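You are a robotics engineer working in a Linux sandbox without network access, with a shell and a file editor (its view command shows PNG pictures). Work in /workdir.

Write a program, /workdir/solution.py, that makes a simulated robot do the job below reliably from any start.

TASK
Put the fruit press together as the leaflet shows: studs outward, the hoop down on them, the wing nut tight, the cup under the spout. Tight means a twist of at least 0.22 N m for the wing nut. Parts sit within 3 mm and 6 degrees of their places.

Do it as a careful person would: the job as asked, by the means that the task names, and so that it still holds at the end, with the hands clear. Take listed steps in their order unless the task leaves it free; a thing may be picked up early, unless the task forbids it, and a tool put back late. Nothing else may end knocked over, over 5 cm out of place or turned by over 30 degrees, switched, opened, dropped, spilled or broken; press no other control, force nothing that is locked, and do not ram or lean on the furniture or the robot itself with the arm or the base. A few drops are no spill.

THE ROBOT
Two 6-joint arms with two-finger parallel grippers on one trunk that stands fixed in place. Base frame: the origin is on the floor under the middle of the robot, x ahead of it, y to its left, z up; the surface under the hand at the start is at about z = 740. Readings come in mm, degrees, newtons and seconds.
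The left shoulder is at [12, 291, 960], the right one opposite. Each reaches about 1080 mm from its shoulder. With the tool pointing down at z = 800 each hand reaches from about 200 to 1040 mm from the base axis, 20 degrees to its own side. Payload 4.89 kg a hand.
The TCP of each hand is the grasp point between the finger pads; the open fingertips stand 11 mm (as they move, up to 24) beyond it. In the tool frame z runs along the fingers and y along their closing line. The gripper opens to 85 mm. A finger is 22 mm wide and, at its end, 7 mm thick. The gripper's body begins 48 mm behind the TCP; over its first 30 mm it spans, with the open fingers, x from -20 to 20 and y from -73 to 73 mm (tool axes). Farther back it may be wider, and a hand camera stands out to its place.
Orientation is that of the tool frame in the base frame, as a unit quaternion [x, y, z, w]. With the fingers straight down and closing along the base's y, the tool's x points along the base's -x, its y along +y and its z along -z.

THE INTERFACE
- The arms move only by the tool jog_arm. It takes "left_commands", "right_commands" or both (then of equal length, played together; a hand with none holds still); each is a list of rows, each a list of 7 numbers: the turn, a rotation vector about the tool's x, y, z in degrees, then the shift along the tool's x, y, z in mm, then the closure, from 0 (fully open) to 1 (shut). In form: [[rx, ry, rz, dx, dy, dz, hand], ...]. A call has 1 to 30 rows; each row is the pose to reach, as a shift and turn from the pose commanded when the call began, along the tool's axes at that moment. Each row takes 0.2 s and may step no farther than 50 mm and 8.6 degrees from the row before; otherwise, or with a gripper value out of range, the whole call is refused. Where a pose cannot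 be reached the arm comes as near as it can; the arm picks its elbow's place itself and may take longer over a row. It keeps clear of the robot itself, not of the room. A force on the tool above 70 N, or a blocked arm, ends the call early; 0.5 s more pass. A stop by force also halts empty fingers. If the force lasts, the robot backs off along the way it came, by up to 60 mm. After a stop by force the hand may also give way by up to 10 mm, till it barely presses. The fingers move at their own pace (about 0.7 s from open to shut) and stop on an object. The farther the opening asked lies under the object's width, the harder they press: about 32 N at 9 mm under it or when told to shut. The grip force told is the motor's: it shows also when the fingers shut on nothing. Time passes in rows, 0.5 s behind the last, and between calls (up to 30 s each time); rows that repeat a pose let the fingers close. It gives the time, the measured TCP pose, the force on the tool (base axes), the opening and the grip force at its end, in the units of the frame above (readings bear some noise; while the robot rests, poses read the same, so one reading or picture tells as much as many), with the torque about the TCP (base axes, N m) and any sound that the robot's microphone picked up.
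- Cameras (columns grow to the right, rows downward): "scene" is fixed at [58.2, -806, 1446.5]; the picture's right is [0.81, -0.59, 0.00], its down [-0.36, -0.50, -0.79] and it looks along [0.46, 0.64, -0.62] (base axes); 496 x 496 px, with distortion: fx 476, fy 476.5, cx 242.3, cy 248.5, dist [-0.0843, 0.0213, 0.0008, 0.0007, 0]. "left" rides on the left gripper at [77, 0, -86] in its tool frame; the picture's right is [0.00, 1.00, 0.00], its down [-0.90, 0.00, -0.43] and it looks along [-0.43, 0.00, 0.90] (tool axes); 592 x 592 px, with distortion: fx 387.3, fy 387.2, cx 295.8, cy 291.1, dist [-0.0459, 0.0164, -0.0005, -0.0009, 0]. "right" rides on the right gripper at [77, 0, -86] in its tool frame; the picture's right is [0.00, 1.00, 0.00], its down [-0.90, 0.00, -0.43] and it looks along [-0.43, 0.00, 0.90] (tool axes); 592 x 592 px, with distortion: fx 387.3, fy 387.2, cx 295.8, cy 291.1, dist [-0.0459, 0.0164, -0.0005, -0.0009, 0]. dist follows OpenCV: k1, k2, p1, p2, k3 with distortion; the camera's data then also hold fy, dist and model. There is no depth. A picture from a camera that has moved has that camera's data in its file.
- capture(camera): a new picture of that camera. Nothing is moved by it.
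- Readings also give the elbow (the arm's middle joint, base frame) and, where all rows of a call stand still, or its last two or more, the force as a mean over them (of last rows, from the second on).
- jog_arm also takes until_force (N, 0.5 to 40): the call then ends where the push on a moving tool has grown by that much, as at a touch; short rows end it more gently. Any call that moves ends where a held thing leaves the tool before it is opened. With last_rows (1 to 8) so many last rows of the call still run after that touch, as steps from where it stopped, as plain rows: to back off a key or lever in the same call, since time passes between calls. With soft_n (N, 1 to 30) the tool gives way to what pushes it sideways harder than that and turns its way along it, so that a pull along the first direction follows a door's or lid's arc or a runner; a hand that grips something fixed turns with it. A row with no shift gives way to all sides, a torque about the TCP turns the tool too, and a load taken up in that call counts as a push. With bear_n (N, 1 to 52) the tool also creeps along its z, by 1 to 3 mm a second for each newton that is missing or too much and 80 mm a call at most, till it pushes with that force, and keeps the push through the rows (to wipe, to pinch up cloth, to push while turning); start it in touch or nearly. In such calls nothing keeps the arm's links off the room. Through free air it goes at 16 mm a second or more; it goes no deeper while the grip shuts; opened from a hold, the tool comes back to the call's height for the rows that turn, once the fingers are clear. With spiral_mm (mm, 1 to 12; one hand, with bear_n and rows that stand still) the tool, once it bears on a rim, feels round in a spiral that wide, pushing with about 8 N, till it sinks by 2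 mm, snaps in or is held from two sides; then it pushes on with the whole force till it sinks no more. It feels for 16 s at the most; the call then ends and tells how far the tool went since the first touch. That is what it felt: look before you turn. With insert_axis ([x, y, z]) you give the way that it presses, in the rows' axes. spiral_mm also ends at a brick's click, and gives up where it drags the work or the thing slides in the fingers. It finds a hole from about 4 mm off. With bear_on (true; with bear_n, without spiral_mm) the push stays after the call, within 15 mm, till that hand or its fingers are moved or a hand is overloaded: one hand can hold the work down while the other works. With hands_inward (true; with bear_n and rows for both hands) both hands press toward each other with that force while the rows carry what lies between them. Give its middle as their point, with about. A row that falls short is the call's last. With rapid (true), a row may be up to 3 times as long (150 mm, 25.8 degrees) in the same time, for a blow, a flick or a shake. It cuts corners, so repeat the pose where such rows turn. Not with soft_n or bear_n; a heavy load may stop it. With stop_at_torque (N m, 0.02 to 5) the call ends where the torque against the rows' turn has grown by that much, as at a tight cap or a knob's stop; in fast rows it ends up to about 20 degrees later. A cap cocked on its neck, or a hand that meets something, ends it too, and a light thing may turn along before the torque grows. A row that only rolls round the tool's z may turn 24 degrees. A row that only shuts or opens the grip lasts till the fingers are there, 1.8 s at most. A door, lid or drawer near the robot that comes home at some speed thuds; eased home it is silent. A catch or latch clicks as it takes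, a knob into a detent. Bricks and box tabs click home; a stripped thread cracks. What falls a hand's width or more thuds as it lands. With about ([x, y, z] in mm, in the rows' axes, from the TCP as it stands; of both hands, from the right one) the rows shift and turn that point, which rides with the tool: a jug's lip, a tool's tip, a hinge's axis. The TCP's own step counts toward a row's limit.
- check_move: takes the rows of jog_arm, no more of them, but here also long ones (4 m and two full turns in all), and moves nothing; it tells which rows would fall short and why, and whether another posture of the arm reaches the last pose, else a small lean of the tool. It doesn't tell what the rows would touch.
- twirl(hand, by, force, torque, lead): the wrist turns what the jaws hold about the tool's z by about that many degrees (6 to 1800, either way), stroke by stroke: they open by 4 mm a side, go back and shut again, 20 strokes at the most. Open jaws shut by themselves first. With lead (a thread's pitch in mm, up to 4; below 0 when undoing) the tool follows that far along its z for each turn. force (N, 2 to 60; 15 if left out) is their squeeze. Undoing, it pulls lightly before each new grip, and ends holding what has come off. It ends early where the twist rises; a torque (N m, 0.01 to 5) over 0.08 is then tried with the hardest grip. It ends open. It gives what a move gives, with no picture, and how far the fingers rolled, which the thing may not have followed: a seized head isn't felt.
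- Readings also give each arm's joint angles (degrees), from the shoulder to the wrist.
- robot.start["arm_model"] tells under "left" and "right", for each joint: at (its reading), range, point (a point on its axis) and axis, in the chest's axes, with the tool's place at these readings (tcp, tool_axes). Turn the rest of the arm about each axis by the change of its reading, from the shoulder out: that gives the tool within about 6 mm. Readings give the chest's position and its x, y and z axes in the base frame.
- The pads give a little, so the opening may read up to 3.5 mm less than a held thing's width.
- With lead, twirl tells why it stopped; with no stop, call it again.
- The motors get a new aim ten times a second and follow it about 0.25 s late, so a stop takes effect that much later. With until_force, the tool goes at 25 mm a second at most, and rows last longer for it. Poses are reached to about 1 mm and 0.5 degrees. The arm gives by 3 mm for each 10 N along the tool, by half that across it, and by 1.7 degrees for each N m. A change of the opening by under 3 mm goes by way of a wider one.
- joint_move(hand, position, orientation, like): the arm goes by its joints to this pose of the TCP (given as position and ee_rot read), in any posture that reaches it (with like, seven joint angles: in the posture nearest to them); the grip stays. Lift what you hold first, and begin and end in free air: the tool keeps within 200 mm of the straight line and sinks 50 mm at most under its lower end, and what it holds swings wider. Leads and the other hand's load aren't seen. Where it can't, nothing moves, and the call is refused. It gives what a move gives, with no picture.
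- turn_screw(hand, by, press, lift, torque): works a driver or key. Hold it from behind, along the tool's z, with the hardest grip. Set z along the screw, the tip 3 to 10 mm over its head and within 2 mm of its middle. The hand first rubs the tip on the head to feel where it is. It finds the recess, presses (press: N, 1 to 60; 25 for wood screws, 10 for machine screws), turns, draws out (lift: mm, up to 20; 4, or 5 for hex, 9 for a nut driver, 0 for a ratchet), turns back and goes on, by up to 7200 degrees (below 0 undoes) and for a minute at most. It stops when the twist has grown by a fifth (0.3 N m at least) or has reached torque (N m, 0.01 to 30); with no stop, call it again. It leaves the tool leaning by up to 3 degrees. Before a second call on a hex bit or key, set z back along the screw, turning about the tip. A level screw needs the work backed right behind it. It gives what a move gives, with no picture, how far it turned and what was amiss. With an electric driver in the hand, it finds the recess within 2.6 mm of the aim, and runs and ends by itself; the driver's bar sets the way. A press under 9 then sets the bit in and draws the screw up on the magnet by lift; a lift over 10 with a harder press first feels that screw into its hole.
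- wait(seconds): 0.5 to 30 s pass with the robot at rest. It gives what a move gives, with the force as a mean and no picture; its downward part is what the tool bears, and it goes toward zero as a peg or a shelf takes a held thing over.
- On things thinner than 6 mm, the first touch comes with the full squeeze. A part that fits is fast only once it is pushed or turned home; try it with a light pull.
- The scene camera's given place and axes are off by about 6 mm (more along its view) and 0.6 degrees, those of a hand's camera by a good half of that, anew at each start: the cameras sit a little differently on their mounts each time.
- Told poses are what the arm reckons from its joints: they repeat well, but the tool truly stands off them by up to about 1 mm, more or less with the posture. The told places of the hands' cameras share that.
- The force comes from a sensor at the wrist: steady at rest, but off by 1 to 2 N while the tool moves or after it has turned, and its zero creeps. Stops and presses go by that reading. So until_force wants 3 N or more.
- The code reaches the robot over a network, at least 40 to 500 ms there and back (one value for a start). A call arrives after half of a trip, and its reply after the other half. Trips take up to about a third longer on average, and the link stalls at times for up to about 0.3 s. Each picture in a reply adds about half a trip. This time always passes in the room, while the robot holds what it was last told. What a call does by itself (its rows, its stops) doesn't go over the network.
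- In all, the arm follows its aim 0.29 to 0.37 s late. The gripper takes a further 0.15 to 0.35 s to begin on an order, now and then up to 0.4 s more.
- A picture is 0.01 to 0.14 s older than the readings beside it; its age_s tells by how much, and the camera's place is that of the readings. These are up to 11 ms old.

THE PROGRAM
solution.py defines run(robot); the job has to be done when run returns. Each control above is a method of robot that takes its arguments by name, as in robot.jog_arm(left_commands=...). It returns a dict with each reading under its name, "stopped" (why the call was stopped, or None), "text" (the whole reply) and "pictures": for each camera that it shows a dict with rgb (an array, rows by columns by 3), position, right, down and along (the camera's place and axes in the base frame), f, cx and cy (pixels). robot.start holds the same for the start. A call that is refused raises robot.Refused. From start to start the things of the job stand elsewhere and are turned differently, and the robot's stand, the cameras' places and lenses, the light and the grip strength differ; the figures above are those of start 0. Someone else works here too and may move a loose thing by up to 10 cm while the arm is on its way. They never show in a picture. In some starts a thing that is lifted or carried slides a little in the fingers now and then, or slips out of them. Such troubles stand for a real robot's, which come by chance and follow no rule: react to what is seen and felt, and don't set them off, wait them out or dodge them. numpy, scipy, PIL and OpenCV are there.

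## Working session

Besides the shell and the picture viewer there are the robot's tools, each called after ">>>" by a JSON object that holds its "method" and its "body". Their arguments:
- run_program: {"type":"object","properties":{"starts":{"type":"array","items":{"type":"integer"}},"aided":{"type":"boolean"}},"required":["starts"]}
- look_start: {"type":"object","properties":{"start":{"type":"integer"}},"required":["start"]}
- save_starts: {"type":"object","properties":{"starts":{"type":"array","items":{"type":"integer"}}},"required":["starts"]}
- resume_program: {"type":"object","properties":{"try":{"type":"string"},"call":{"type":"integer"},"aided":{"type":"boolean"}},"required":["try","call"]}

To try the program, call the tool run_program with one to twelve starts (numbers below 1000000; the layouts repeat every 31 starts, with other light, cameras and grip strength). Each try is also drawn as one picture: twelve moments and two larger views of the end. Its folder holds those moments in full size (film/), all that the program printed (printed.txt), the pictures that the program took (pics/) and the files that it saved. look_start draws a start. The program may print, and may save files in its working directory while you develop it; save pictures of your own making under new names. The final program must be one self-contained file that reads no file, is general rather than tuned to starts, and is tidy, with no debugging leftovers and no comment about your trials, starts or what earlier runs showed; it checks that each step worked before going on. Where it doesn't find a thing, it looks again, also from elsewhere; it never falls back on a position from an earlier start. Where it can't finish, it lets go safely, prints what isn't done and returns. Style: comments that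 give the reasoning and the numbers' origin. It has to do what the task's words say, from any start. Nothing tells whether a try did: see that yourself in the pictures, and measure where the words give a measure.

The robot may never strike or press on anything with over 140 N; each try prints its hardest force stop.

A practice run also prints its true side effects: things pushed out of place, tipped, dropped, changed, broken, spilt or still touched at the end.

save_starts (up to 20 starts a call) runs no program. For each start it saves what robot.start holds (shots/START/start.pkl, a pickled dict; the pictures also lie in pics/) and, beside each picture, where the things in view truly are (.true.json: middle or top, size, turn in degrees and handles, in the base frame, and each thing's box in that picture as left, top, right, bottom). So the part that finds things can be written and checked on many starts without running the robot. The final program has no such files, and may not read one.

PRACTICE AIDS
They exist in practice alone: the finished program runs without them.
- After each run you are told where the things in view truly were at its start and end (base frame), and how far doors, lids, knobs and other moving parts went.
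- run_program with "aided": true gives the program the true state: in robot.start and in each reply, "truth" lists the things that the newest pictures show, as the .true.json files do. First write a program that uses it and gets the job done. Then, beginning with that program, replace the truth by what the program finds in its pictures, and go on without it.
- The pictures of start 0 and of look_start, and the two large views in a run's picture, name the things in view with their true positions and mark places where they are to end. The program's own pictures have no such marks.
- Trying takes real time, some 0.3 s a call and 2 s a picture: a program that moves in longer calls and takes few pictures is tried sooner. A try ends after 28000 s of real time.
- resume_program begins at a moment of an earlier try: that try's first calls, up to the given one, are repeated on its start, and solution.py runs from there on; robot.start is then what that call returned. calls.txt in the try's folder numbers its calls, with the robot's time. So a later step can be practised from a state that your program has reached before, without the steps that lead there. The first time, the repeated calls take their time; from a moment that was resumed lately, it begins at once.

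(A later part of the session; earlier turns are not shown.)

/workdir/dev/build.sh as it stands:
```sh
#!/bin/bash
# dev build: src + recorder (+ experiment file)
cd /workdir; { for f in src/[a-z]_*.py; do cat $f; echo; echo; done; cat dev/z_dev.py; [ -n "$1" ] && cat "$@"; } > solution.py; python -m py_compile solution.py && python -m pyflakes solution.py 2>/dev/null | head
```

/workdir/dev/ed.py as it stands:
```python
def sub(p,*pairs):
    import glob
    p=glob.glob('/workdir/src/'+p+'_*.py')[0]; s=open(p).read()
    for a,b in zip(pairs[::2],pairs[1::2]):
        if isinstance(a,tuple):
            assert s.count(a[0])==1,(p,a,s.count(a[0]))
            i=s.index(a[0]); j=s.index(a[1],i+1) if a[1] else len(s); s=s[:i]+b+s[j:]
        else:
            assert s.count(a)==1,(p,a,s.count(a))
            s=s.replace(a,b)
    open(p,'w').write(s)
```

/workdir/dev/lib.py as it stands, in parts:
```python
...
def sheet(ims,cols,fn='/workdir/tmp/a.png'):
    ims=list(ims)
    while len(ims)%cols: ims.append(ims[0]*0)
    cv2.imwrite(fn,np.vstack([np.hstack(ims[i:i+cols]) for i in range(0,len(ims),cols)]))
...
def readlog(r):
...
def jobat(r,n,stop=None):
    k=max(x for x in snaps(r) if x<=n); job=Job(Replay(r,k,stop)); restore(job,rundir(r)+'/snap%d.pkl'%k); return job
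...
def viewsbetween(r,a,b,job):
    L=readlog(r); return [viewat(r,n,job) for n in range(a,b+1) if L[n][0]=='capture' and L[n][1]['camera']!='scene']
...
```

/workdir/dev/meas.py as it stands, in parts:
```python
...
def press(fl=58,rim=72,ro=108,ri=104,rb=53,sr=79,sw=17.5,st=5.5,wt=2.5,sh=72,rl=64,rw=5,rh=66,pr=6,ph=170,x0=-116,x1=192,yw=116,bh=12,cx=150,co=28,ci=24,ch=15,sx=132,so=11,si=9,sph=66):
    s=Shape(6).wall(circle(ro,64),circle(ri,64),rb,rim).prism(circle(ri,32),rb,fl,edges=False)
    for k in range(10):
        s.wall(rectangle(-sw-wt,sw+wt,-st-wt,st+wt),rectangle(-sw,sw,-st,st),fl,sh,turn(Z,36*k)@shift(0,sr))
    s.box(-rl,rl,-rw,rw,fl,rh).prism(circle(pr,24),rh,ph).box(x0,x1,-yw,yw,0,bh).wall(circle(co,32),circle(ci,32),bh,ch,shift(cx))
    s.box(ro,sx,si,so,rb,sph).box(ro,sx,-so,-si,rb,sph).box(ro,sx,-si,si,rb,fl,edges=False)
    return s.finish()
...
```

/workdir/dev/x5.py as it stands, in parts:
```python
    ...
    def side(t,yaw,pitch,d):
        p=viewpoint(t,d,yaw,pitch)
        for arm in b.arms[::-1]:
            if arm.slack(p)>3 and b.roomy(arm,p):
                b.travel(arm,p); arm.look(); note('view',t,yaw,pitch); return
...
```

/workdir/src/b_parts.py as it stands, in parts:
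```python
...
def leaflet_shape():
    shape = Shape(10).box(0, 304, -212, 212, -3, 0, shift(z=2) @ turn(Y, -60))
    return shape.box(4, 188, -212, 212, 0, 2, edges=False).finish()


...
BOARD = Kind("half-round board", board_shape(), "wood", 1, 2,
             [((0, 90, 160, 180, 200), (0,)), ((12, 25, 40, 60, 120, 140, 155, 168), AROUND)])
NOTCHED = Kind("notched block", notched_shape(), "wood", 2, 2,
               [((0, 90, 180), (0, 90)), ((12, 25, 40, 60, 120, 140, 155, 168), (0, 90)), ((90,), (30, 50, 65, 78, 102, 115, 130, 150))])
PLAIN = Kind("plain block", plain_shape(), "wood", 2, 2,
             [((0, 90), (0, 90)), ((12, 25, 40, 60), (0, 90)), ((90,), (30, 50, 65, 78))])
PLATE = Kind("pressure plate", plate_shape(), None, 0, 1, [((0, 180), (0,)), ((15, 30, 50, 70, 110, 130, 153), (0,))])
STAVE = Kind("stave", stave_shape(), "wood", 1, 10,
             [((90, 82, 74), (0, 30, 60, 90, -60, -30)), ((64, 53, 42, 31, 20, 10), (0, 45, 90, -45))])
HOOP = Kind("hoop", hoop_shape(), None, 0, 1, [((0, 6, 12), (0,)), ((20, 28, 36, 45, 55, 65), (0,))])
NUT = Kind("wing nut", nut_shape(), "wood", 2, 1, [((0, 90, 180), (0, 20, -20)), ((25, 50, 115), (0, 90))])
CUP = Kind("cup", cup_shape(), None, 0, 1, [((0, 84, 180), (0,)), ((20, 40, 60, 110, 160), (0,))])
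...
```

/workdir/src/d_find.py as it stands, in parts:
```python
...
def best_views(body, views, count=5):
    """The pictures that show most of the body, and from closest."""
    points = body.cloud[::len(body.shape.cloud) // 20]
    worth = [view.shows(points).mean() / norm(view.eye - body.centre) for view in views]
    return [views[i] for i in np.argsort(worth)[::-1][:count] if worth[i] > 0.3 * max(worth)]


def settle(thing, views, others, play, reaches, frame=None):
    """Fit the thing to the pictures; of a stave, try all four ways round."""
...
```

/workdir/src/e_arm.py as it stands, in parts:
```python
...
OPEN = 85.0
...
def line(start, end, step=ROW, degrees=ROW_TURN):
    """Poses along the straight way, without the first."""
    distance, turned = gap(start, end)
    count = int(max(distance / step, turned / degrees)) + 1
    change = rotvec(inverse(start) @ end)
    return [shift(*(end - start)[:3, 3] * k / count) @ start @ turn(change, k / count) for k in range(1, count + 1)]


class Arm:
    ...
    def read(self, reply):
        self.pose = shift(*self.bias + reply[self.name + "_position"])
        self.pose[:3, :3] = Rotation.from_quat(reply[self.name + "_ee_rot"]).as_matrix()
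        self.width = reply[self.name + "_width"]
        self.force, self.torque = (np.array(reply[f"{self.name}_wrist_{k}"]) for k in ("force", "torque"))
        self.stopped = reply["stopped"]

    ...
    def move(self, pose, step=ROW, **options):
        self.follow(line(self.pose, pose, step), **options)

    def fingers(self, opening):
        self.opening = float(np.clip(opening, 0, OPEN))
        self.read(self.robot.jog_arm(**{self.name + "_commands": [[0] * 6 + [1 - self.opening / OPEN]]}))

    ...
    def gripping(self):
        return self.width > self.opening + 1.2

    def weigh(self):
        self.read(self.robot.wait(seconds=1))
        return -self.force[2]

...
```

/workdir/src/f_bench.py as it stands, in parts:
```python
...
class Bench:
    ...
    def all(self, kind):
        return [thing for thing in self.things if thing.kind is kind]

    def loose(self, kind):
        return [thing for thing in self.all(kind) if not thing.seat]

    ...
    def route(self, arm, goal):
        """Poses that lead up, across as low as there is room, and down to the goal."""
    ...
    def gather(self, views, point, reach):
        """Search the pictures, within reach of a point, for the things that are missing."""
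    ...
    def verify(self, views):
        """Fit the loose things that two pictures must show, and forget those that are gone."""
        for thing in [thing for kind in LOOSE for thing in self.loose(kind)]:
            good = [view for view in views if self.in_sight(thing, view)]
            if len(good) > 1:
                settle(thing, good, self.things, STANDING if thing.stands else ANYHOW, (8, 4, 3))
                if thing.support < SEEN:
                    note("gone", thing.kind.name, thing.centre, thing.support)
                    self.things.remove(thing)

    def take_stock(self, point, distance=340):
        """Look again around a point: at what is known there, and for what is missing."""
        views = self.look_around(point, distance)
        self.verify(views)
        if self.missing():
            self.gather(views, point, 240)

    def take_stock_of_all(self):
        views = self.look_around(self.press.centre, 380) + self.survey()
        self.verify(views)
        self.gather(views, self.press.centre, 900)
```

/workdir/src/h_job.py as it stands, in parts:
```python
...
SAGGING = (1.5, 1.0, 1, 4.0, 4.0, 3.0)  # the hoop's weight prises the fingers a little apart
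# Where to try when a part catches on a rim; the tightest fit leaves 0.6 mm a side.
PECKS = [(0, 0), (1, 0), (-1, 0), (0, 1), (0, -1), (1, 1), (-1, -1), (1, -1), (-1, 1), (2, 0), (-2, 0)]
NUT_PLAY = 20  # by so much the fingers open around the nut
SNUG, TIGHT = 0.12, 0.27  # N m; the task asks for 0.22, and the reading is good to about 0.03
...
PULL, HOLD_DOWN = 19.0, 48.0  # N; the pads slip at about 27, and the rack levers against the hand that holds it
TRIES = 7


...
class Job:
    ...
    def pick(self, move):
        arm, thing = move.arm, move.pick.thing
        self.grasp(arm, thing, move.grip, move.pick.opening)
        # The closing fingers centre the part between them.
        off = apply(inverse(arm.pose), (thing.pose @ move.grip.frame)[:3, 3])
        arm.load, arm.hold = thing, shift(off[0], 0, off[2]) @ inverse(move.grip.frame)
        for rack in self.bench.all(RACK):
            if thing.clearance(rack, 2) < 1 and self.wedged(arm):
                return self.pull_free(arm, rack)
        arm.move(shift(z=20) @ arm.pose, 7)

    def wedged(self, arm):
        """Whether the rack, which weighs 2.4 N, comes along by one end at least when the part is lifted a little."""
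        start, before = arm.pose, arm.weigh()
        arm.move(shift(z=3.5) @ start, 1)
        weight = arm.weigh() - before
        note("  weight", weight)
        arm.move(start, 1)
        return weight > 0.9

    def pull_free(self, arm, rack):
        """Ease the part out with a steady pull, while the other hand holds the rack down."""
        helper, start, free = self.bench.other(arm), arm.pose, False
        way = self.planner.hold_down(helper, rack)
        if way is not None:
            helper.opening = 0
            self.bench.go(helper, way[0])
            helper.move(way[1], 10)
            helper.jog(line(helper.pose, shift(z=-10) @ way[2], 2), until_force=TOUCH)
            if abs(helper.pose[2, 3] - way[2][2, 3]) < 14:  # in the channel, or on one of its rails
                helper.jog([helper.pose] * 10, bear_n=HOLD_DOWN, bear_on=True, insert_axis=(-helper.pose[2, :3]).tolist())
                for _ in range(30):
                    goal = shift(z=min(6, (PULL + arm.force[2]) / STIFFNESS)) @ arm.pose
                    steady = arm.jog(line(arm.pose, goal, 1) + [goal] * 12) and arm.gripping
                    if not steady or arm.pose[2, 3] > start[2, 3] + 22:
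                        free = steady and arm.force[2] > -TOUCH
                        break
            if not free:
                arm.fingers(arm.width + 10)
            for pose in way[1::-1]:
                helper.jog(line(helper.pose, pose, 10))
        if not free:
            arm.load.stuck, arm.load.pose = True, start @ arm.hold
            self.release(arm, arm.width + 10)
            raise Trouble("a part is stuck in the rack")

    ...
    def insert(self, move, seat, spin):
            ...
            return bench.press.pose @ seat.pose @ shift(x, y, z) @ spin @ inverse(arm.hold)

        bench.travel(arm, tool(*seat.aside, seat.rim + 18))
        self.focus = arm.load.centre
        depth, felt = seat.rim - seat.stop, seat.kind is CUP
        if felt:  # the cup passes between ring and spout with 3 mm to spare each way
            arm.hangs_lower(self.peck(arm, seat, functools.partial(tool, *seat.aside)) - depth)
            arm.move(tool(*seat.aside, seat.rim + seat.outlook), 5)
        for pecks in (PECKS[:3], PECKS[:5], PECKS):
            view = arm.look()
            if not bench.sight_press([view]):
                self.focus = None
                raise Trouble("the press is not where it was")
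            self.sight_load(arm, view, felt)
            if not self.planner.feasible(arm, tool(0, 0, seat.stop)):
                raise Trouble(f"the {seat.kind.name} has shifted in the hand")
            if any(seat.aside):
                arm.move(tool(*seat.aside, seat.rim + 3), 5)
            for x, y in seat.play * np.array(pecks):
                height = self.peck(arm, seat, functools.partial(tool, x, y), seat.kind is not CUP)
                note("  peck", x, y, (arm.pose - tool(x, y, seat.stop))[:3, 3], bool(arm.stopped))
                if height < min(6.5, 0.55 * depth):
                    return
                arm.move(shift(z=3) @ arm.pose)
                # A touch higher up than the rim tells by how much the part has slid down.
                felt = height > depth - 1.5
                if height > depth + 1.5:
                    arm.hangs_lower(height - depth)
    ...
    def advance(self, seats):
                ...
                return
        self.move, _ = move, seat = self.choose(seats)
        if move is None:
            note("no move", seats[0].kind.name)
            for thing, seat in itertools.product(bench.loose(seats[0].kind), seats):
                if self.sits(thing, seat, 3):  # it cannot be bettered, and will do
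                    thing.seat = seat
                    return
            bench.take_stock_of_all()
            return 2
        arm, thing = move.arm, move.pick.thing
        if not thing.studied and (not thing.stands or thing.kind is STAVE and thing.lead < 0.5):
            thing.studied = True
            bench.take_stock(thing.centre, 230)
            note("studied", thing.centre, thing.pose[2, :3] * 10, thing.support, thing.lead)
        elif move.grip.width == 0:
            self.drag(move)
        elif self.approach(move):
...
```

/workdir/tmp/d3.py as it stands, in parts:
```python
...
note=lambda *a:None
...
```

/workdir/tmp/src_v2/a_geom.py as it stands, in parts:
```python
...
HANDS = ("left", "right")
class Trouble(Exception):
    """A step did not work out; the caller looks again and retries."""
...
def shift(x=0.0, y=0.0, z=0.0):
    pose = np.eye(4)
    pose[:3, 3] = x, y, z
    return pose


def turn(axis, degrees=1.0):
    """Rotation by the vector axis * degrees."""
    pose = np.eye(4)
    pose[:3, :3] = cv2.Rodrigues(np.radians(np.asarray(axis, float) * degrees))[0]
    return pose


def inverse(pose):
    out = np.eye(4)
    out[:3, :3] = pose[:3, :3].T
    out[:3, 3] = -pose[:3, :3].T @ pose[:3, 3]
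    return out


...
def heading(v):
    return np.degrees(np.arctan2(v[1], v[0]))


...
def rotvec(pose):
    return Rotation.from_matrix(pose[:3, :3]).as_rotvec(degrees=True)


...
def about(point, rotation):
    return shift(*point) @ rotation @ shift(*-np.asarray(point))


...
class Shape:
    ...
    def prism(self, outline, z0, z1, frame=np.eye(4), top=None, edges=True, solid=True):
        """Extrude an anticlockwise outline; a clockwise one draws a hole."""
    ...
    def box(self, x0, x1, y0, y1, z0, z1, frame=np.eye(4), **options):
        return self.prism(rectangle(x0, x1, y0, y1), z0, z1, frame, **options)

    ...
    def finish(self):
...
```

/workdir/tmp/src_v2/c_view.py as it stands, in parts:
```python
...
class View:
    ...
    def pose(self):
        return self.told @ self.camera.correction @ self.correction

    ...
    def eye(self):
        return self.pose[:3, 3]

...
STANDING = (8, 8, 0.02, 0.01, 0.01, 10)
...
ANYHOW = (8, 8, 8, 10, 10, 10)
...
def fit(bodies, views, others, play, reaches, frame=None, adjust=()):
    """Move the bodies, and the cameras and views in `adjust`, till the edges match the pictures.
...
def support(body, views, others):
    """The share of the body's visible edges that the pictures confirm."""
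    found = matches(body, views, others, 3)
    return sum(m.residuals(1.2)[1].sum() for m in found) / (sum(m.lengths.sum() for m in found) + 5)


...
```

```bash
cd /workdir; cat > tmp/e.py <<'EOF'
exec(open('dev/ed.py').read())
sub('b', '    return shape.box(4, 188, -212, 212, 0, 2, edges=False).finish()',
 '''    # Its stand counts as solid, or a printed part may pass for a real one that pokes through the sheet.
    return shape.prism(np.array([(4, 0), (188, 0), (154, 260)]), -211, 211, turn(X, 90), edges=False).finish()''')
sub('e', '''        self.width = reply[self.name + "_width"]
''', '''        self.width, self.squeeze = reply[self.name + "_width"], reply[self.name + "_grip_force"]
''', 'return self.width > self.opening + 1.2', 'return self.width > self.opening + 1.2 and self.squeeze > 2')
sub('h', ('# Where to try when a part catches', 'NUT_PLAY = '), '''# Where to try, round by round, when a part catches on a rim: level with the pads, which is
# how it can swing unseen, and across them. The tightest fit leaves 0.6 mm a side.
PECKS = [[(0, 0), (1, 0), (-1, 0)],
         [(0, 0), (0, 1), (0, -1), (2, 0), (-2, 0)],
         [(0, 0), (3, 0), (-3, 0), (1, 1), (-1, -1), (1, -1), (-1, 1), (4, 0), (-4, 0)]]
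''',
'for pecks in (PECKS[:3], PECKS[:5], PECKS):', 'for pecks in PECKS:',
'''            for x, y in seat.play * np.array(pecks):
''', '''            pads = turn(Z, heading((inverse(bench.press.pose @ seat.pose) @ arm.pose)[:, 1]) - 90)
            for x, y in seat.play * np.array(pecks) @ pads[:2, :2].T:
''',
'TRIES = 7\n', 'TRIES = 13  # for each part; a look that changes the plan counts as half a try, and a search of the whole table as three\n',
'''            bench.take_stock_of_all()
            return 2''', '''            bench.take_stock_of_all(seats[0].kind)
            return 3''',
('    def wedged(self, arm):', '    def pull_free'), '''    def wedged(self, arm, lift):
        """Lift the part; if the rack, which weighs 2.4 N, comes along by one end at least, lower it again and tell so."""
        start, before = arm.pose, arm.weigh()
        arm.move(shift(z=lift) @ start, 1)
        heavy = arm.weigh() - before > 0.9
        note("  weight", -arm.force[2] - before)
        if heavy:
            arm.move(start, 1)
        return heavy

''',
'self.wedged(arm):', 'self.wedged(arm, 3.5):',
'''        if way is not None:
            helper.opening = 0''', '''        if way is None:  # as a last resort, see whether the part only rubs on the rails
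            free = arm.load.stuck and not self.wedged(arm, 19)
        else:
            helper.opening = 0''')
sub('f', '''                settle(thing, good, self.things, STANDING if thing.stands else ANYHOW, (8, 4, 3))
''', '''                # A fallen thing has much the same outline when rolled about its length.
                start, length, fits = thing.pose, np.eye(3)[thing.shape.size.argmax()], []
                play, rolls = (STANDING, (0,)) if thing.stands else (ANYHOW, (0, 25, -25, 50, -50))
                for roll in rolls:
                    thing.pose = start @ about(thing.shape.centre, turn(length, roll))
                    fit([thing], best_views(thing, good), self.things, play, (8, 4, 3))
                    fits.append((support(thing, best_views(thing, good), self.things) - 0.03 * bool(roll), thing.pose))
                thing.pose = max(fits, key=lambda each: each[0])[1]
                settle(thing, good, self.things, play, (3,))
''',
'''    def take_stock_of_all(self):
''', '''    def take_stock_of_all(self, doubted):
        """Look at the whole table again, and seek the loose things of the doubted kind afresh."""
''',
'''        self.verify(views)
        self.gather(views, self.press.centre, 900)''', '''        for thing in self.loose(doubted):
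            self.things.remove(thing)
        self.verify(views)
        self.gather(views, self.press.centre, 900)''')
EOF
python tmp/e.py; cat > tmp/t.py <<'EOF'
exec(open('/workdir/dev/lib.py').read())
r='030_start183'; job=jobat(r,535); b=job.bench; V=viewsbetween(r,536,542,job)
t=time.time(); b.verify(V); s=b.loose(STAVE)[0]; print(time.time()-t,s.centre,s.pose[2,:3],s.support,s.lead)
r='030_start182'; job=jobat(r,661); b=job.bench; V=viewsbetween(r,656,661,job); b.things.remove(b.all(CUP)[0])
t=time.time(); b.gather(V,np.array([719,423,757.]),240); print(time.time()-t)
V=viewsbetween(r,662,698,job); b.gather(V,b.press.centre,900); print(time.time()-t)
# min grip force while holding
import collections
m=[]
for r in glob.glob('/workdir/runs/030*'):
    L=readlog(r)
    for n,l in enumerate(L):
        for h in HANDS:
            c=l[1].get(h+'_commands')
            if c and l[2][h+'_width']>85*(1-c[-1][6])+1.2: m.append((l[2][h+'_grip_force'],r[-3:],n,l[2][h+'_width'],round(85*(1-c[-1][6]),1)))
print(sorted(m)[:14])
EOF
python tmp/t.py; cat tmp/d3.py | head -30; cat dev/par.sh
```

```text
0.3074486255645752 [ 693.93 -281.88  747.88] [-0.01 -0.99  0.11] 0.787841610048341 0.8231234045983369
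661 gather [] missing [('cup', 1)]
57.15355610847473
661 gather [('cup', array([590., -16., 757.]), array([0., 0., 1.]), 0.73)] missing []
62.47432255744934
[(0.2, '182', 648, 48.7, 46.0), (19.3, '180', 593, 55.5, 46.0), (19.5, '180', 597, 55.5, 46.0), (19.5, '180', 599, 55.5, 46.0), (19.7, '180', 591, 55.5, 46.0), (19.7, '180', 600, 55.5, 46.0), (19.9, '180', 594, 55.5, 46.0), (19.9, '180', 595, 55.5, 46.0), (19.9, '180', 596, 55.5, 46.0), (20.0, '180', 550, 23.2, 14.6), (20.0, '180', 590, 55.5, 46.0), (20.0, '180', 592, 55.5, 46.0), (20.4, '180', 601, 55.5, 46.0), (20.5, '180', 519, 23.2, 14.6)]
exec(open('/workdir/dev/lib.py').read())
import json,resource
note=lambda *a:None
class Done(Exception): pass
for r in sys.argv[1:]:
    t0=time.time(); DEBUG[:]=[]
    if '_' in r:
        s=int(r.split('start')[1]); L=readlog(r); job=Job(Replay(r,0)); b=job.bench
        ns=[n for n in range(4,min(len(L),75)) if L[n][0]=='capture'][:18]
        def look_at(*a):
            if not ns: raise Done
            return viewat(r,ns.pop(0),job)
        b.look_at=look_at
        try: b.explore()
        except Done: pass
    else:
        s=int(r); D,C,V,W=loadworld(s)
        class R: start=D['start']
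        job=Job(R()); b=job.bench; b.press=W[0]; b.things=[t for t in W if t.kind in(PRESS,LEAFLET)]; b.table=table_top(V); b.gather(V,b.press.pose[:3,3],900)
    acc=[(w,t) for t,w,k in DEBUG if t in b.things and t.kind not in (LEAFLET,RACK)]; rej=[(w,t) for t,w,k in DEBUG if t not in b.things]
    f=lambda e:'%s %.2f/%.2f'%(e[1].kind.name[:5],e[0],e[1].support)
    print(r,'missing',[(k.name,c) for k,c in b.missing()],'leaflet',len(b.all(LEAFLET)),'low',[f(e) for e in sorted(acc,key=lambda e:e[0])[:2]],'rej',[f(e)+str(e[1].centre.round()) for e in sorted(rej,key=lambda e:-e[0])[:1]],
      'fallen',[(t.centre.round(),round(float(t.support),2)) for t in b.things if t.kind in PINCHES and not t.stands],'%ds %dMB'%(time.time()-t0,resource.getrusage(0).ru_maxrss/1000),flush=True)
#!/bin/bash
# par.sh script args... : split the args over two processes
export OMP_NUM_THREADS=1 OPENBLAS_NUM_THREADS=1
s=$1; shift; a=("$@"); n=$(( (${#a[@]}+1)/2 ))
python3 $s "${a[@]:0:$n}" > /workdir/tmp/o1.txt 2>&1 &
python3 $s "${a[@]:$n}" > /workdir/tmp/o2.txt 2>&1; wait
cat /workdir/tmp/o1.txt /workdir/tmp/o2.txt | sed 's/array//g; s/np.float64//g'
```

```bash
cd /workdir; grep -l -i "drop\|slip" dev/x*.py; head -c 1800 dev/x5.py; echo; grep -h "STOPPED.*left the tool" runs/0*/notes.txt | wc -l; for f in runs/0*/notes.txt; do awk '/ pick /{k=$4; p=$1} /STOPPED.*left the tool/{printf "%s+%d/r%s ",k,$1-p,$6}' $f; done
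```

```text
def experiment(robot):
    job=Job(robot); b=job.bench
    restore(job,'/workdir/runs/019_start111/'+sorted(_os.listdir('/workdir/runs/019_start111'),key=lambda f:(not f.startswith('snap'),len(f),f))[0]); snapshot(job)
    a=b.arms[1]; P=b.press.pose; cup=b.all(CUP)[0]
    def side(t,yaw,pitch,d):
        p=viewpoint(t,d,yaw,pitch)
        for arm in b.arms[::-1]:
            if arm.slack(p)>3 and b.roomy(arm,p):
                b.travel(arm,p); arm.look(); note('view',t,yaw,pitch); return
    for yaw,pitch,d in ((0,20,260),(180,62,230),(0,62,230),(0,75,230),(180,75,230),(90,70,230),(45,70,230),(-90,70,230),(-45,70,230),(135,70,230)):
        side(apply(P,[135,0,50]),yaw,pitch,d)
    for yaw,pitch,d in ((0,15,200),(0,65,200),(60,60,200),(-60,60,200),(120,60,200),(-120,60,200)):
        side(cup.centre,yaw,pitch,d)

33
block+6/r11 [0.1+7/r7 wing+5/r4 notched+6/r9 wing+17/r6 wing+17/r6 wing+66/r6 half-round+6/r1 half-round+6/r7 notched+6/r10 wing+17/r6 notched+6/r14 plain+6/r9 cup+39/r4 cup+42/r1 notched+6/r1 plain+98/r1 stave+6/r16 stave+24/r19 +20/r5 hoop+6/r13 notched+6/r11 notched+6/r12 pressure+6/r9 stave+6/r11 stave+6/r14 half-round+6/r3 wing+6/r12 pressure+6/r13 stave+6/r11 wing+6/r8 cup+6/r14 stave+6/r17 # notes (dev)
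```

```bash
cd /workdir; cat > dev/x10.py <<'EOF'
# practice only: let go of parts on the way, to exercise the recovery
_go=Bench.go; _dropped=set(); _rng=[]
_P={BOARD:.5,NOTCHED:.5,PLAIN:.5,PLATE:.8,STAVE:.25,HOOP:.8,NUT:.9,CUP:1}
def _go2(s,arm,goal):
    if not _rng: _rng.append(np.random.default_rng(int(abs(s.middle[0])*1000)))
    key=sum(t.seat is not None for t in s.things)
    if arm.load and key not in _dropped:
        _dropped.add(key)
        if _rng[0].random()<_P[arm.load.kind]:
            poses=s.route(arm,goal)[0]; k=min(len(poses),int(_rng[0].integers(3,18)))
            batch=line(arm.pose,poses[0])+poses[1:k]; steps=[inverse(arm.pose)@p for p in batch+batch[-1:]*2]
            rows=[np.r_[rotvec(st),st[:3,3],1-(arm.opening if i<k-4 else min(85,arm.width+6))/OPEN].round(4).tolist() for i,st in enumerate(steps)]
            arm.read(s.robot.jog_arm(**{arm.name+'_commands':rows})); arm.fingers(arm.opening)
            note('DROP',arm.load.kind.name,k,len(poses),(inverse(s.press.pose)@arm.pose)[:3,3]); arm.load.pose=arm.pose@arm.hold
            raise Trouble('drop '+arm.load.kind.name)
    return _go(s,arm,goal)
Bench.go=_go2
_print=print
def print(*a):
    if 'Trying' not in str(a[0]): _print(*a)
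EOF
dev/build.sh dev/x10.py; python - <<'EOF'
print([next(s for s in range(1100,1300) if s%31==l) for l in (2,3,4,5,9,11,14,15,18)])
EOF
```

```text
[1118, 1119, 1120, 1121, 1125, 1127, 1130, 1100, 1103]
```

>>> {"method": "run_program", "body": {"starts": [1118,1119,1120,1121,1125,1127,1130,1100,1103], "aided": true}}

```text
start 1118: the program ran to its end; ended at 2060 s after 801 calls; force stops 0; side effects: none; picture: runs/031_start1118/film.png
truly, at the start (base frame, mm): press base middle [613.0, -26.0, 825.0], turned -94.0 degrees; basket stave middle [437.0, 459.0, 789.0], turned -7.0 degrees; basket stave middle [498.0, 331.0, 789.0], turned -46.0 degrees; basket stave middle [320.0, 223.0, 789.0], turned 87.0 degrees; basket stave middle [564.0, 430.0, 789.0], turned 18.0 degrees; basket stave middle [369.0, -162.0, 789.0], turned -8.0 degrees; basket stave middle [509.0, 441.0, 789.0], turned -98.0 degrees; basket stave middle [464.0, 418.0, 789.0], turned 155.0 degrees; basket stave middle [340.0, 167.0, 789.0], turned -162.0 degrees; basket stave middle [515.0, 238.0, 789.0], turned 129.0 degrees; basket stave middle [513.0, 190.0, 789.0], turned 151.0 degrees; iron hoop middle [645.0, 261.0, 748.0], turned -176.0 degrees; half round board middle [388.0, -380.0, 754.0], turned -90.0 degrees; notched block middle [689.0, -261.0, 757.0], turned -135.0 degrees; plain block middle [612.0, -409.0, 757.0], turned 100.0 degrees; half round board middle [479.0, -480.0, 754.0], turned 78.0 degrees
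truly, at the end (base frame, mm): press base middle [613.0, -26.0, 825.0], turned -94.0 degrees; basket stave middle [594.0, 90.0, 853.0], turned -164.0 degrees; basket stave middle [686.0, 54.0, 853.0], turned 122.0 degrees; basket stave middle [646.0, 87.0, 853.0], turned 159.0 degrees; basket stave middle [584.0, -68.0, 853.0], turned -22.0 degrees; basket stave middle [680.0, -43.0, 853.0], turned 50.0 degrees; basket stave middle [532.0, 15.0, 853.0], turned -94.0 degrees; basket stave middle [698.0, 4.0, 853.0], turned 86.0 degrees; basket stave middle [545.0, -35.0, 853.0], turned -58.0 degrees; basket stave middle [636.0, -70.0, 853.0], turned 14.0 degrees; basket stave middle [552.0, 63.0, 853.0], turned -129.0 degrees; iron hoop middle [616.0, 10.0, 878.0], turned -116.0 degrees; half round board middle [578.0, 12.0, 818.0], turned 86.0 degrees; notched block middle [614.0, -18.0, 835.0], turned -93.0 degrees; plain block middle [588.0, 10.0, 861.0], turned 176.0 degrees; half round board middle [655.0, 7.0, 818.0], turned -94.0 degrees
Not done: wing nut, cup

start 1119: the program ran to its end; ended at 2437 s after 948 calls; force stops 0; side effects: none; picture: runs/031_start1119/film.png
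truly, at the start (base frame, mm): press base middle [794.0, -71.0, 825.0], turned -92.0 degrees; basket stave middle [728.0, 203.0, 789.0], turned -73.0 degrees; basket stave middle [560.0, 97.0, 789.0], turned -10.0 degrees; basket stave middle [611.0, 371.0, 799.0], turned 78.0 degrees; basket stave middle [795.0, 410.0, 789.0], turned -140.0 degrees; basket stave middle [754.0, 464.0, 789.0], turned 34.0 degrees; basket stave middle [656.0, 450.0, 789.0], turned 90.0 degrees; basket stave middle [711.0, 140.0, 789.0], turned 56.0 degrees; basket stave middle [587.0, 451.0, 789.0], turned -92.0 degrees; basket stave middle [537.0, 209.0, 789.0], turned -136.0 degrees; basket stave middle [704.0, 377.0, 789.0], turned -41.0 degrees; iron hoop middle [864.0, 254.0, 748.0], turned 170.0 degrees; half round board middle [569.0, -384.0, 754.0], turned 91.0 degrees; notched block middle [825.0, -289.0, 757.0], turned -122.0 degrees; plain block middle [812.0, -386.0, 757.0], turned -124.0 degrees; half round board middle [676.0, -487.0, 754.0], turned 68.0 degrees
truly, at the end (base frame, mm): press base middle [794.0, -71.0, 825.0], turned -92.0 degrees; basket stave middle [766.0, -114.0, 853.0], turned -21.0 degrees; basket stave middle [727.0, -82.0, 853.0], turned -56.0 degrees; basket stave middle [861.0, -87.0, 853.0], turned 52.0 degrees; basket stave middle [825.0, 42.0, 853.0], turned 160.0 degrees; basket stave middle [865.0, 11.0, 853.0], turned 124.0 degrees; basket stave middle [774.0, 45.0, 853.0], turned -165.0 degrees; basket stave middle [713.0, -32.0, 853.0], turned -92.0 degrees; basket stave middle [819.0, -116.0, 853.0], turned 16.0 degrees; basket stave middle [879.0, -39.0, 853.0], turned 88.0 degrees; basket stave middle [730.0, 16.0, 853.0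], turned -128.0 degrees; iron hoop middle [796.0, -35.0, 878.0], turned -175.0 degrees; half round board middle [757.0, -34.0, 818.0], turned 88.0 degrees; notched block middle [795.0, -63.0, 835.0], turned -92.0 degrees; plain block middle [768.0, -35.0, 861.0], turned -1.0 degrees; half round board middle [836.0, -36.0, 818.0], turned -93.0 degrees
The press is put together.

start 1120: the program ran to its end; ended at 1297 s after 512 calls; force stops 0; side effects: none; picture: runs/031_start1120/film.png
truly, at the start (base frame, mm): press base middle [789.0, 20.0, 825.0], turned -87.0 degrees; basket stave middle [619.0, 196.0, 789.0], turned 80.0 degrees; basket stave middle [528.0, 390.0, 789.0], turned -57.0 degrees; basket stave middle [561.0, 552.0, 789.0], turned 129.0 degrees; basket stave middle [881.0, 216.0, 789.0], turned -44.0 degrees; basket stave middle [834.0, 504.0, 789.0], turned -158.0 degrees; basket stave middle [629.0, 553.0, 789.0], turned -92.0 degrees; basket stave middle [712.0, 519.0, 789.0], turned -26.0 degrees; basket stave middle [538.0, 257.0, 789.0], turned 17.0 degrees; basket stave middle [781.0, 521.0, 789.0], turned -101.0 degrees; basket stave middle [696.0, 226.0, 789.0], turned 95.0 degrees; iron hoop middle [814.0, 365.0, 748.0], turned -88.0 degrees; half round board middle [566.0, -213.0, 754.0], turned 83.0 degrees; notched block middle [839.0, -202.0, 757.0], turned -65.0 degrees; plain block middle [885.0, -341.0, 757.0], turned 162.0 degrees; half round board middle [696.0, -267.0, 754.0], turned -67.0 degrees
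truly, at the end (base frame, mm): press base middle [789.0, 20.0, 825.0], turned -87.0 degrees; basket stave middle [619.0, 196.0, 789.0], turned 80.0 degrees; basket stave middle [528.0, 390.0, 789.0], turned -57.0 degrees; basket stave middle [561.0, 552.0, 789.0], turned 129.0 degrees; basket stave middle [881.0, 216.0, 789.0], turned -44.0 degrees; basket stave middle [834.0, 504.0, 789.0], turned -158.0 degrees; basket stave middle [629.0, 553.0, 789.0], turned -92.0 degrees; basket stave middle [712.0, 519.0, 789.0], turned -26.0 degrees; basket stave middle [538.0, 257.0, 789.0], turned 17.0 degrees; basket stave middle [781.0, 521.0, 789.0], turned -101.0 degrees; basket stave middle [696.0, 226.0, 789.0], turned 95.0 degrees; iron hoop middle [814.0, 365.0, 748.0], turned -88.0 degrees; half round board middle [826.0, 58.0, 818.0], turned -87.0 degrees; notched block middle [789.0, 28.0, 835.0], turned -87.0 degrees; plain block middle [760.0, 54.0, 861.0], turned 3.0 degrees; half round board middle [750.0, 54.0, 818.0], turned 93.0 degrees
Not done: pressure plate, stave, stave, stave, stave, stave, stave, stave, stave, stave, stave, hoop, wing nut, cup

start 1121: the program ran to its end; ended at 2220 s after 905 calls; force stops 0; side effects: fp high was dropped, not set down; fp hoop was dropped, not set down; fp low was dropped, not set down; fp nut was dropped, not set down; picture: runs/031_start1121/film.png
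truly, at the start (base frame, mm): press base middle [654.0, -131.0, 825.0], turned -94.0 degrees; basket stave middle [732.0, 90.0, 789.0], turned -22.0 degrees; basket stave middle [637.0, 318.0, 789.0], turned -154.0 degrees; basket stave middle [379.0, 127.0, 789.0], turned 48.0 degrees; basket stave middle [391.0, 273.0, 789.0], turned 77.0 degrees; basket stave middle [388.0, 74.0, 789.0], turned 103.0 degrees; basket stave middle [441.0, 394.0, 789.0], turned 49.0 degrees; basket stave middle [646.0, 130.0, 789.0], turned 46.0 degrees; basket stave middle [488.0, 205.0, 799.0], turned -89.0 degrees; basket stave middle [504.0, 388.0, 789.0], turned -120.0 degrees; basket stave middle [382.0, 197.0, 789.0], turned 5.0 degrees; iron hoop middle [771.0, 296.0, 748.0], turned 85.0 degrees; half round board middle [410.0, -429.0, 754.0], turned -96.0 degrees; notched block middle [458.0, -266.0, 757.0], turned -146.0 degrees; plain block middle [447.0, -594.0, 757.0], turned 96.0 degrees; half round board middle [514.0, -442.0, 754.0], turned -93.0 degrees
truly, at the end (base frame, mm): press base middle [654.0, -131.0, 825.0], turned -94.0 degrees; basket stave middle [676.0, -177.0, 853.0], turned 13.0 degrees; basket stave middle [728.0, -52.0, 853.0], turned 122.0 degrees; basket stave middle [586.0, -139.0, 853.0], turned -58.0 degrees; basket stave middle [688.0, -18.0, 853.0], turned 157.0 degrees; basket stave middle [720.0, -149.0, 853.0], turned 49.0 degrees; basket stave middle [637.0, -14.0, 853.0], turned -167.0 degrees; basket stave middle [625.0, -173.0, 853.0], turned -22.0 degrees; basket stave middle [573.0, -89.0, 853.0], turned -94.0 degrees; basket stave middle [740.0, -102.0, 853.0], turned 86.0 degrees; basket stave middle [593.0, -41.0,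 853.0], turned -130.0 degrees; iron hoop middle [657.0, -94.0, 878.0], turned 150.0 degrees; half round board middle [618.0, -93.0, 818.0], turned 86.0 degrees; notched block middle [655.0, -123.0, 835.0], turned -94.0 degrees; plain block middle [684.0, -97.0, 861.0], turned -2.0 degrees; half round board middle [695.0, -98.0, 818.0], turned -93.0 degrees
The press is put together.

start 1125: the program ran to its end; ended at 760 s after 331 calls; force stops 0; side effects: none; picture: runs/031_start1125/film.png
truly, at the start (base frame, mm): press base middle [580.0, 49.0, 825.0], turned -90.0 degrees; basket stave middle [493.0, 568.0, 789.0], turned 49.0 degrees; basket stave middle [522.0, 256.0, 789.0], turned -103.0 degrees; basket stave middle [547.0, 418.0, 789.0], turned 147.0 degrees; basket stave middle [397.0, 297.0, 799.0], turned -89.0 degrees; basket stave middle [333.0, 265.0, 789.0], turned 70.0 degrees; basket stave middle [426.0, 361.0, 799.0], turned 93.0 degrees; basket stave middle [623.0, 245.0, 789.0], turned -162.0 degrees; basket stave middle [699.0, 251.0, 789.0], turned -74.0 degrees; basket stave middle [335.0, 403.0, 789.0], turned -28.0 degrees; basket stave middle [338.0, 321.0, 789.0], turned 162.0 degrees; iron hoop middle [750.0, 419.0, 748.0], turned -108.0 degrees; half round board middle [375.0, -213.0, 754.0], turned -90.0 degrees; notched block middle [686.0, -214.0, 757.0], turned 174.0 degrees; plain block middle [498.0, -413.0, 757.0], turned 22.0 degrees; half round board middle [463.0, -236.0, 754.0], turned -87.0 degrees
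truly, at the end (base frame, mm): press base middle [580.0, 49.0, 825.0], turned -90.0 degrees; basket stave middle [493.0, 568.0, 789.0], turned 49.0 degrees; basket stave middle [522.0, 256.0, 789.0], turned -103.0 degrees; basket stave middle [547.0, 418.0, 789.0], turned 147.0 degrees; basket stave middle [397.0, 297.0, 799.0], turned -89.0 degrees; basket stave middle [333.0, 265.0, 789.0], turned 70.0 degrees; basket stave middle [426.0, 361.0, 799.0], turned 93.0 degrees; basket stave middle [623.0, 245.0, 789.0], turned -162.0 degrees; basket stave middle [699.0, 251.0, 789.0], turned -74.0 degrees; basket stave middle [335.0, 403.0, 789.0], turned -28.0 degrees; basket stave middle [338.0, 321.0, 789.0], turned 162.0 degrees; iron hoop middle [750.0, 419.0, 748.0], turned -108.0 degrees; half round board middle [542.0, 85.0, 818.0], turned 91.0 degrees; notched block middle [582.0, 114.0, 835.0], turned -90.0 degrees; plain block middle [553.0, 84.0, 861.0], turned 178.0 degrees; half round board middle [619.0, 86.0, 818.0], turned -90.0 degrees
Not done: pressure plate, stave, stave, stave, stave, stave, stave, stave, stave, stave, stave, hoop, wing nut, cup

start 1127: the program ran to its end; ended at 803 s after 298 calls; force stops 0; side effects: none; picture: runs/031_start1127/film.png
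truly, at the start (base frame, mm): press base middle [604.0, 130.0, 825.0], turned 90.0 degrees; basket stave middle [542.0, 663.0, 789.0], turned -52.0 degrees; basket stave middle [444.0, 630.0, 789.0], turned 37.0 degrees; basket stave middle [592.0, 376.0, 789.0], turned 65.0 degrees; basket stave middle [427.0, 317.0, 789.0], turned -156.0 degrees; basket stave middle [543.0, 476.0, 789.0], turned 113.0 degrees; basket stave middle [488.0, 560.0, 789.0], turned -97.0 degrees; basket stave middle [322.0, 353.0, 789.0], turned 78.0 degrees; basket stave middle [649.0, 327.0, 789.0], turned -19.0 degrees; basket stave middle [496.0, 398.0, 789.0], turned -102.0 degrees; basket stave middle [396.0, 710.0, 789.0], turned -65.0 degrees; iron hoop middle [720.0, 581.0, 748.0], turned 152.0 degrees; half round board middle [361.0, -181.0, 754.0], turned 38.0 degrees; notched block middle [515.0, -84.0, 757.0], turned 86.0 degrees; plain block middle [584.0, -177.0, 757.0], turned 167.0 degrees; half round board middle [494.0, -206.0, 754.0], turned -79.0 degrees
truly, at the end (base frame, mm): press base middle [604.0, 130.0, 825.0], turned 90.0 degrees; basket stave middle [542.0, 663.0, 789.0], turned -52.0 degrees; basket stave middle [444.0, 630.0, 789.0], turned 37.0 degrees; basket stave middle [592.0, 376.0, 789.0], turned 65.0 degrees; basket stave middle [427.0, 317.0, 789.0], turned -156.0 degrees; basket stave middle [543.0, 476.0, 789.0], turned 113.0 degrees; basket stave middle [488.0, 560.0, 789.0], turned -97.0 degrees; basket stave middle [322.0, 353.0, 789.0], turned 78.0 degrees; basket stave middle [649.0, 327.0, 789.0], turned -19.0 degrees; basket stave middle [496.0, 398.0, 789.0], turned -102.0 degrees; basket stave middle [396.0, 710.0, 789.0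], turned -65.0 degrees; iron hoop middle [720.0, 581.0, 748.0], turned 152.0 degrees; half round board middle [565.0, 94.0, 818.0], turned 90.0 degrees; notched block middle [604.0, 65.0, 835.0], turned 90.0 degrees; plain block middle [632.0, 94.0, 861.0], turned 180.0 degrees; half round board middle [642.0, 94.0, 818.0], turned -90.0 degrees
Giving up: no free way for the right arm.
Not done: plain block, pressure plate, stave, stave, stave, stave, stave, stave, stave, stave, stave, stave, hoop, wing nut, cup

start 1130: the program ran to its end; ended at 904 s after 395 calls; force stops 0; side effects: none; picture: runs/031_start1130/film.png
truly, at the start (base frame, mm): press base middle [800.0, 28.0, 825.0], turned -85.0 degrees; basket stave middle [517.0, 355.0, 789.0], turned -145.0 degrees; basket stave middle [577.0, 579.0, 789.0], turned 113.0 degrees; basket stave middle [853.0, 506.0, 789.0], turned -115.0 degrees; basket stave middle [531.0, 298.0, 789.0], turned -22.0 degrees; basket stave middle [548.0, 214.0, 789.0], turned 7.0 degrees; basket stave middle [713.0, 232.0, 789.0], turned -94.0 degrees; basket stave middle [645.0, 582.0, 789.0], turned -37.0 degrees; basket stave middle [801.0, 239.0, 789.0], turned 106.0 degrees; basket stave middle [799.0, 533.0, 789.0], turned -43.0 degrees; basket stave middle [526.0, 463.0, 789.0], turned -67.0 degrees; iron hoop middle [795.0, 365.0, 748.0], turned -90.0 degrees; half round board middle [566.0, -204.0, 754.0], turned -85.0 degrees; notched block middle [928.0, -263.0, 757.0], turned 13.0 degrees; plain block middle [743.0, -200.0, 757.0], turned -66.0 degrees; half round board middle [637.0, -377.0, 754.0], turned 5.0 degrees
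truly, at the end (base frame, mm): press base middle [800.0, 28.0, 825.0], turned -85.0 degrees; basket stave middle [517.0, 355.0, 789.0], turned -145.0 degrees; basket stave middle [577.0, 579.0, 789.0], turned 113.0 degrees; basket stave middle [853.0, 506.0, 789.0], turned -115.0 degrees; basket stave middle [531.0, 298.0, 789.0], turned -22.0 degrees; basket stave middle [548.0, 214.0, 789.0], turned 7.0 degrees; basket stave middle [713.0, 232.0, 789.0], turned -94.0 degrees; basket stave middle [645.0, 582.0, 789.0], turned -37.0 degrees; basket stave middle [801.0, 239.0, 789.0], turned 106.0 degrees; basket stave middle [799.0, 533.0, 789.0], turned -43.0 degrees; basket stave middle [526.0, 463.0, 789.0], turned -67.0 degrees; iron hoop middle [795.0, 365.0, 748.0], turned -90.0 degrees; half round board middle [835.0, 67.0, 818.0], turned -85.0 degrees; notched block middle [794.0, 92.0, 835.0], turned -85.0 degrees; plain block middle [769.0, 61.0, 861.0], turned 5.0 degrees; half round board middle [758.0, 61.0, 818.0], turned 95.0 degrees
Not done: pressure plate, stave, stave, stave, stave, stave, stave, stave, stave, stave, stave, hoop, wing nut, cup

start 1100: the program ran to its end; ended at 665 s after 248 calls; force stops 0; side effects: none; picture: runs/031_start1100/film.png
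truly, at the start (base frame, mm): press base middle [745.0, -44.0, 825.0], turned 95.0 degrees; basket stave middle [685.0, 293.0, 789.0], turned 162.0 degrees; basket stave middle [709.0, 243.0, 789.0], turned -150.0 degrees; basket stave middle [507.0, 140.0, 789.0], turned 127.0 degrees; basket stave middle [559.0, 147.0, 789.0], turned 51.0 degrees; basket stave middle [481.0, 414.0, 789.0], turned 54.0 degrees; basket stave middle [770.0, 505.0, 789.0], turned -136.0 degrees; basket stave middle [660.0, 434.0, 789.0], turned -157.0 degrees; basket stave middle [788.0, 156.0, 789.0], turned -174.0 degrees; basket stave middle [583.0, -115.0, 789.0], turned 112.0 degrees; iron hoop middle [853.0, 340.0, 748.0], turned -101.0 degrees; half round board middle [541.0, -224.0, 754.0], turned 101.0 degrees; notched block middle [750.0, -240.0, 757.0], turned -93.0 degrees; plain block middle [779.0, -295.0, 757.0], turned -94.0 degrees; half round board middle [635.0, -308.0, 754.0], turned -89.0 degrees; notched block middle [803.0, -502.0, 757.0], turned 149.0 degrees
truly, at the end (base frame, mm): press base middle [745.0, -44.0, 825.0], turned 95.0 degrees; basket stave middle [685.0, 293.0, 789.0], turned 162.0 degrees; basket stave middle [709.0, 243.0, 789.0], turned -150.0 degrees; basket stave middle [507.0, 140.0, 789.0], turned 127.0 degrees; basket stave middle [559.0, 147.0, 789.0], turned 51.0 degrees; basket stave middle [481.0, 414.0, 789.0], turned 54.0 degrees; basket stave middle [770.0, 505.0, 789.0], turned -136.0 degrees; basket stave middle [578.0, 584.0, 789.0], turned -122.0 degrees; basket stave middle [660.0, 434.0, 789.0], turned -157.0 degrees; basket stave middle [788.0, 156.0, 789.0], turned -174.0 degrees; basket stave middle [601.0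, -38.0, 748.0], turned 7.0 degrees; iron hoop middle [853.0, 340.0, 748.0], turned -101.0 degrees; half round board middle [588.0, -176.0, 761.0], turned 115.0 degrees; notched block middle [750.0, -240.0, 757.0], turned -93.0 degrees; plain block middle [779.0, -295.0, 757.0], turned -94.0 degrees; half round board middle [786.0, -77.0, 818.0], turned -85.0 degrees
Not done: half-round board, notched block, notched block, plain block, plain block, pressure plate, stave, stave, stave, stave, stave, stave, stave, stave, stave, stave, hoop, wing nut, cup

start 1103: the program ran to its end; ended at 2028 s after 826 calls; force stops 0; side effects: none; picture: runs/031_start1103/film.png
truly, at the start (base frame, mm): press base middle [520.0, 194.0, 825.0], turned -90.0 degrees; basket stave middle [279.0, 587.0, 789.0], turned -30.0 degrees; basket stave middle [329.0, 705.0, 789.0], turned 116.0 degrees; basket stave middle [362.0, 346.0, 789.0], turned -150.0 degrees; basket stave middle [308.0, 360.0, 789.0], turned 156.0 degrees; basket stave middle [479.0, 703.0, 789.0], turned 137.0 degrees; basket stave middle [588.0, 663.0, 789.0], turned 90.0 degrees; basket stave middle [633.0, 399.0, 789.0], turned -107.0 degrees; basket stave middle [491.0, 413.0, 789.0], turned 128.0 degrees; basket stave middle [447.0, 482.0, 789.0], turned 106.0 degrees; iron hoop middle [676.0, 529.0, 748.0], turned 179.0 degrees; half round board middle [339.0, -133.0, 754.0], turned -102.0 degrees; notched block middle [618.0, -7.0, 757.0], turned -78.0 degrees; plain block middle [525.0, -96.0, 757.0], turned 179.0 degrees; half round board middle [461.0, -117.0, 754.0], turned 87.0 degrees; notched block middle [486.0, -317.0, 757.0], turned 95.0 degrees
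truly, at the end (base frame, mm): press base middle [520.0, 194.0, 825.0], turned -90.0 degrees; basket stave middle [494.0, 150.0, 853.0], turned -18.0 degrees; basket stave middle [453.0, 181.0, 853.0], turned -54.0 degrees; basket stave middle [546.0, 150.0, 853.0], turned 18.0 degrees; basket stave middle [603.0, 229.0, 853.0], turned 90.0 degrees; basket stave middle [588.0, 181.0, 853.0], turned 54.0 degrees; iron hoop middle [520.0, 231.0, 878.0], turned 126.0 degrees; half round board middle [559.0, 230.0, 818.0], turned -90.0 degrees; notched block middle [520.0, 202.0, 835.0], turned -91.0 degrees; half round board middle [483.0, 232.0, 818.0], turned 90.0 degrees; notched block middle [520.0, 259.0, 835.0], turned 90.0 degrees; plain block middle [547.0, 229.0, 861.0], turned 0.0 degrees; juice cup middle [520.0, 78.0, 773.0], turned 173.0 degrees; stave holder middle [360.0, 515.0, 753.0], turned -90.0 degrees
The press is put together.
```

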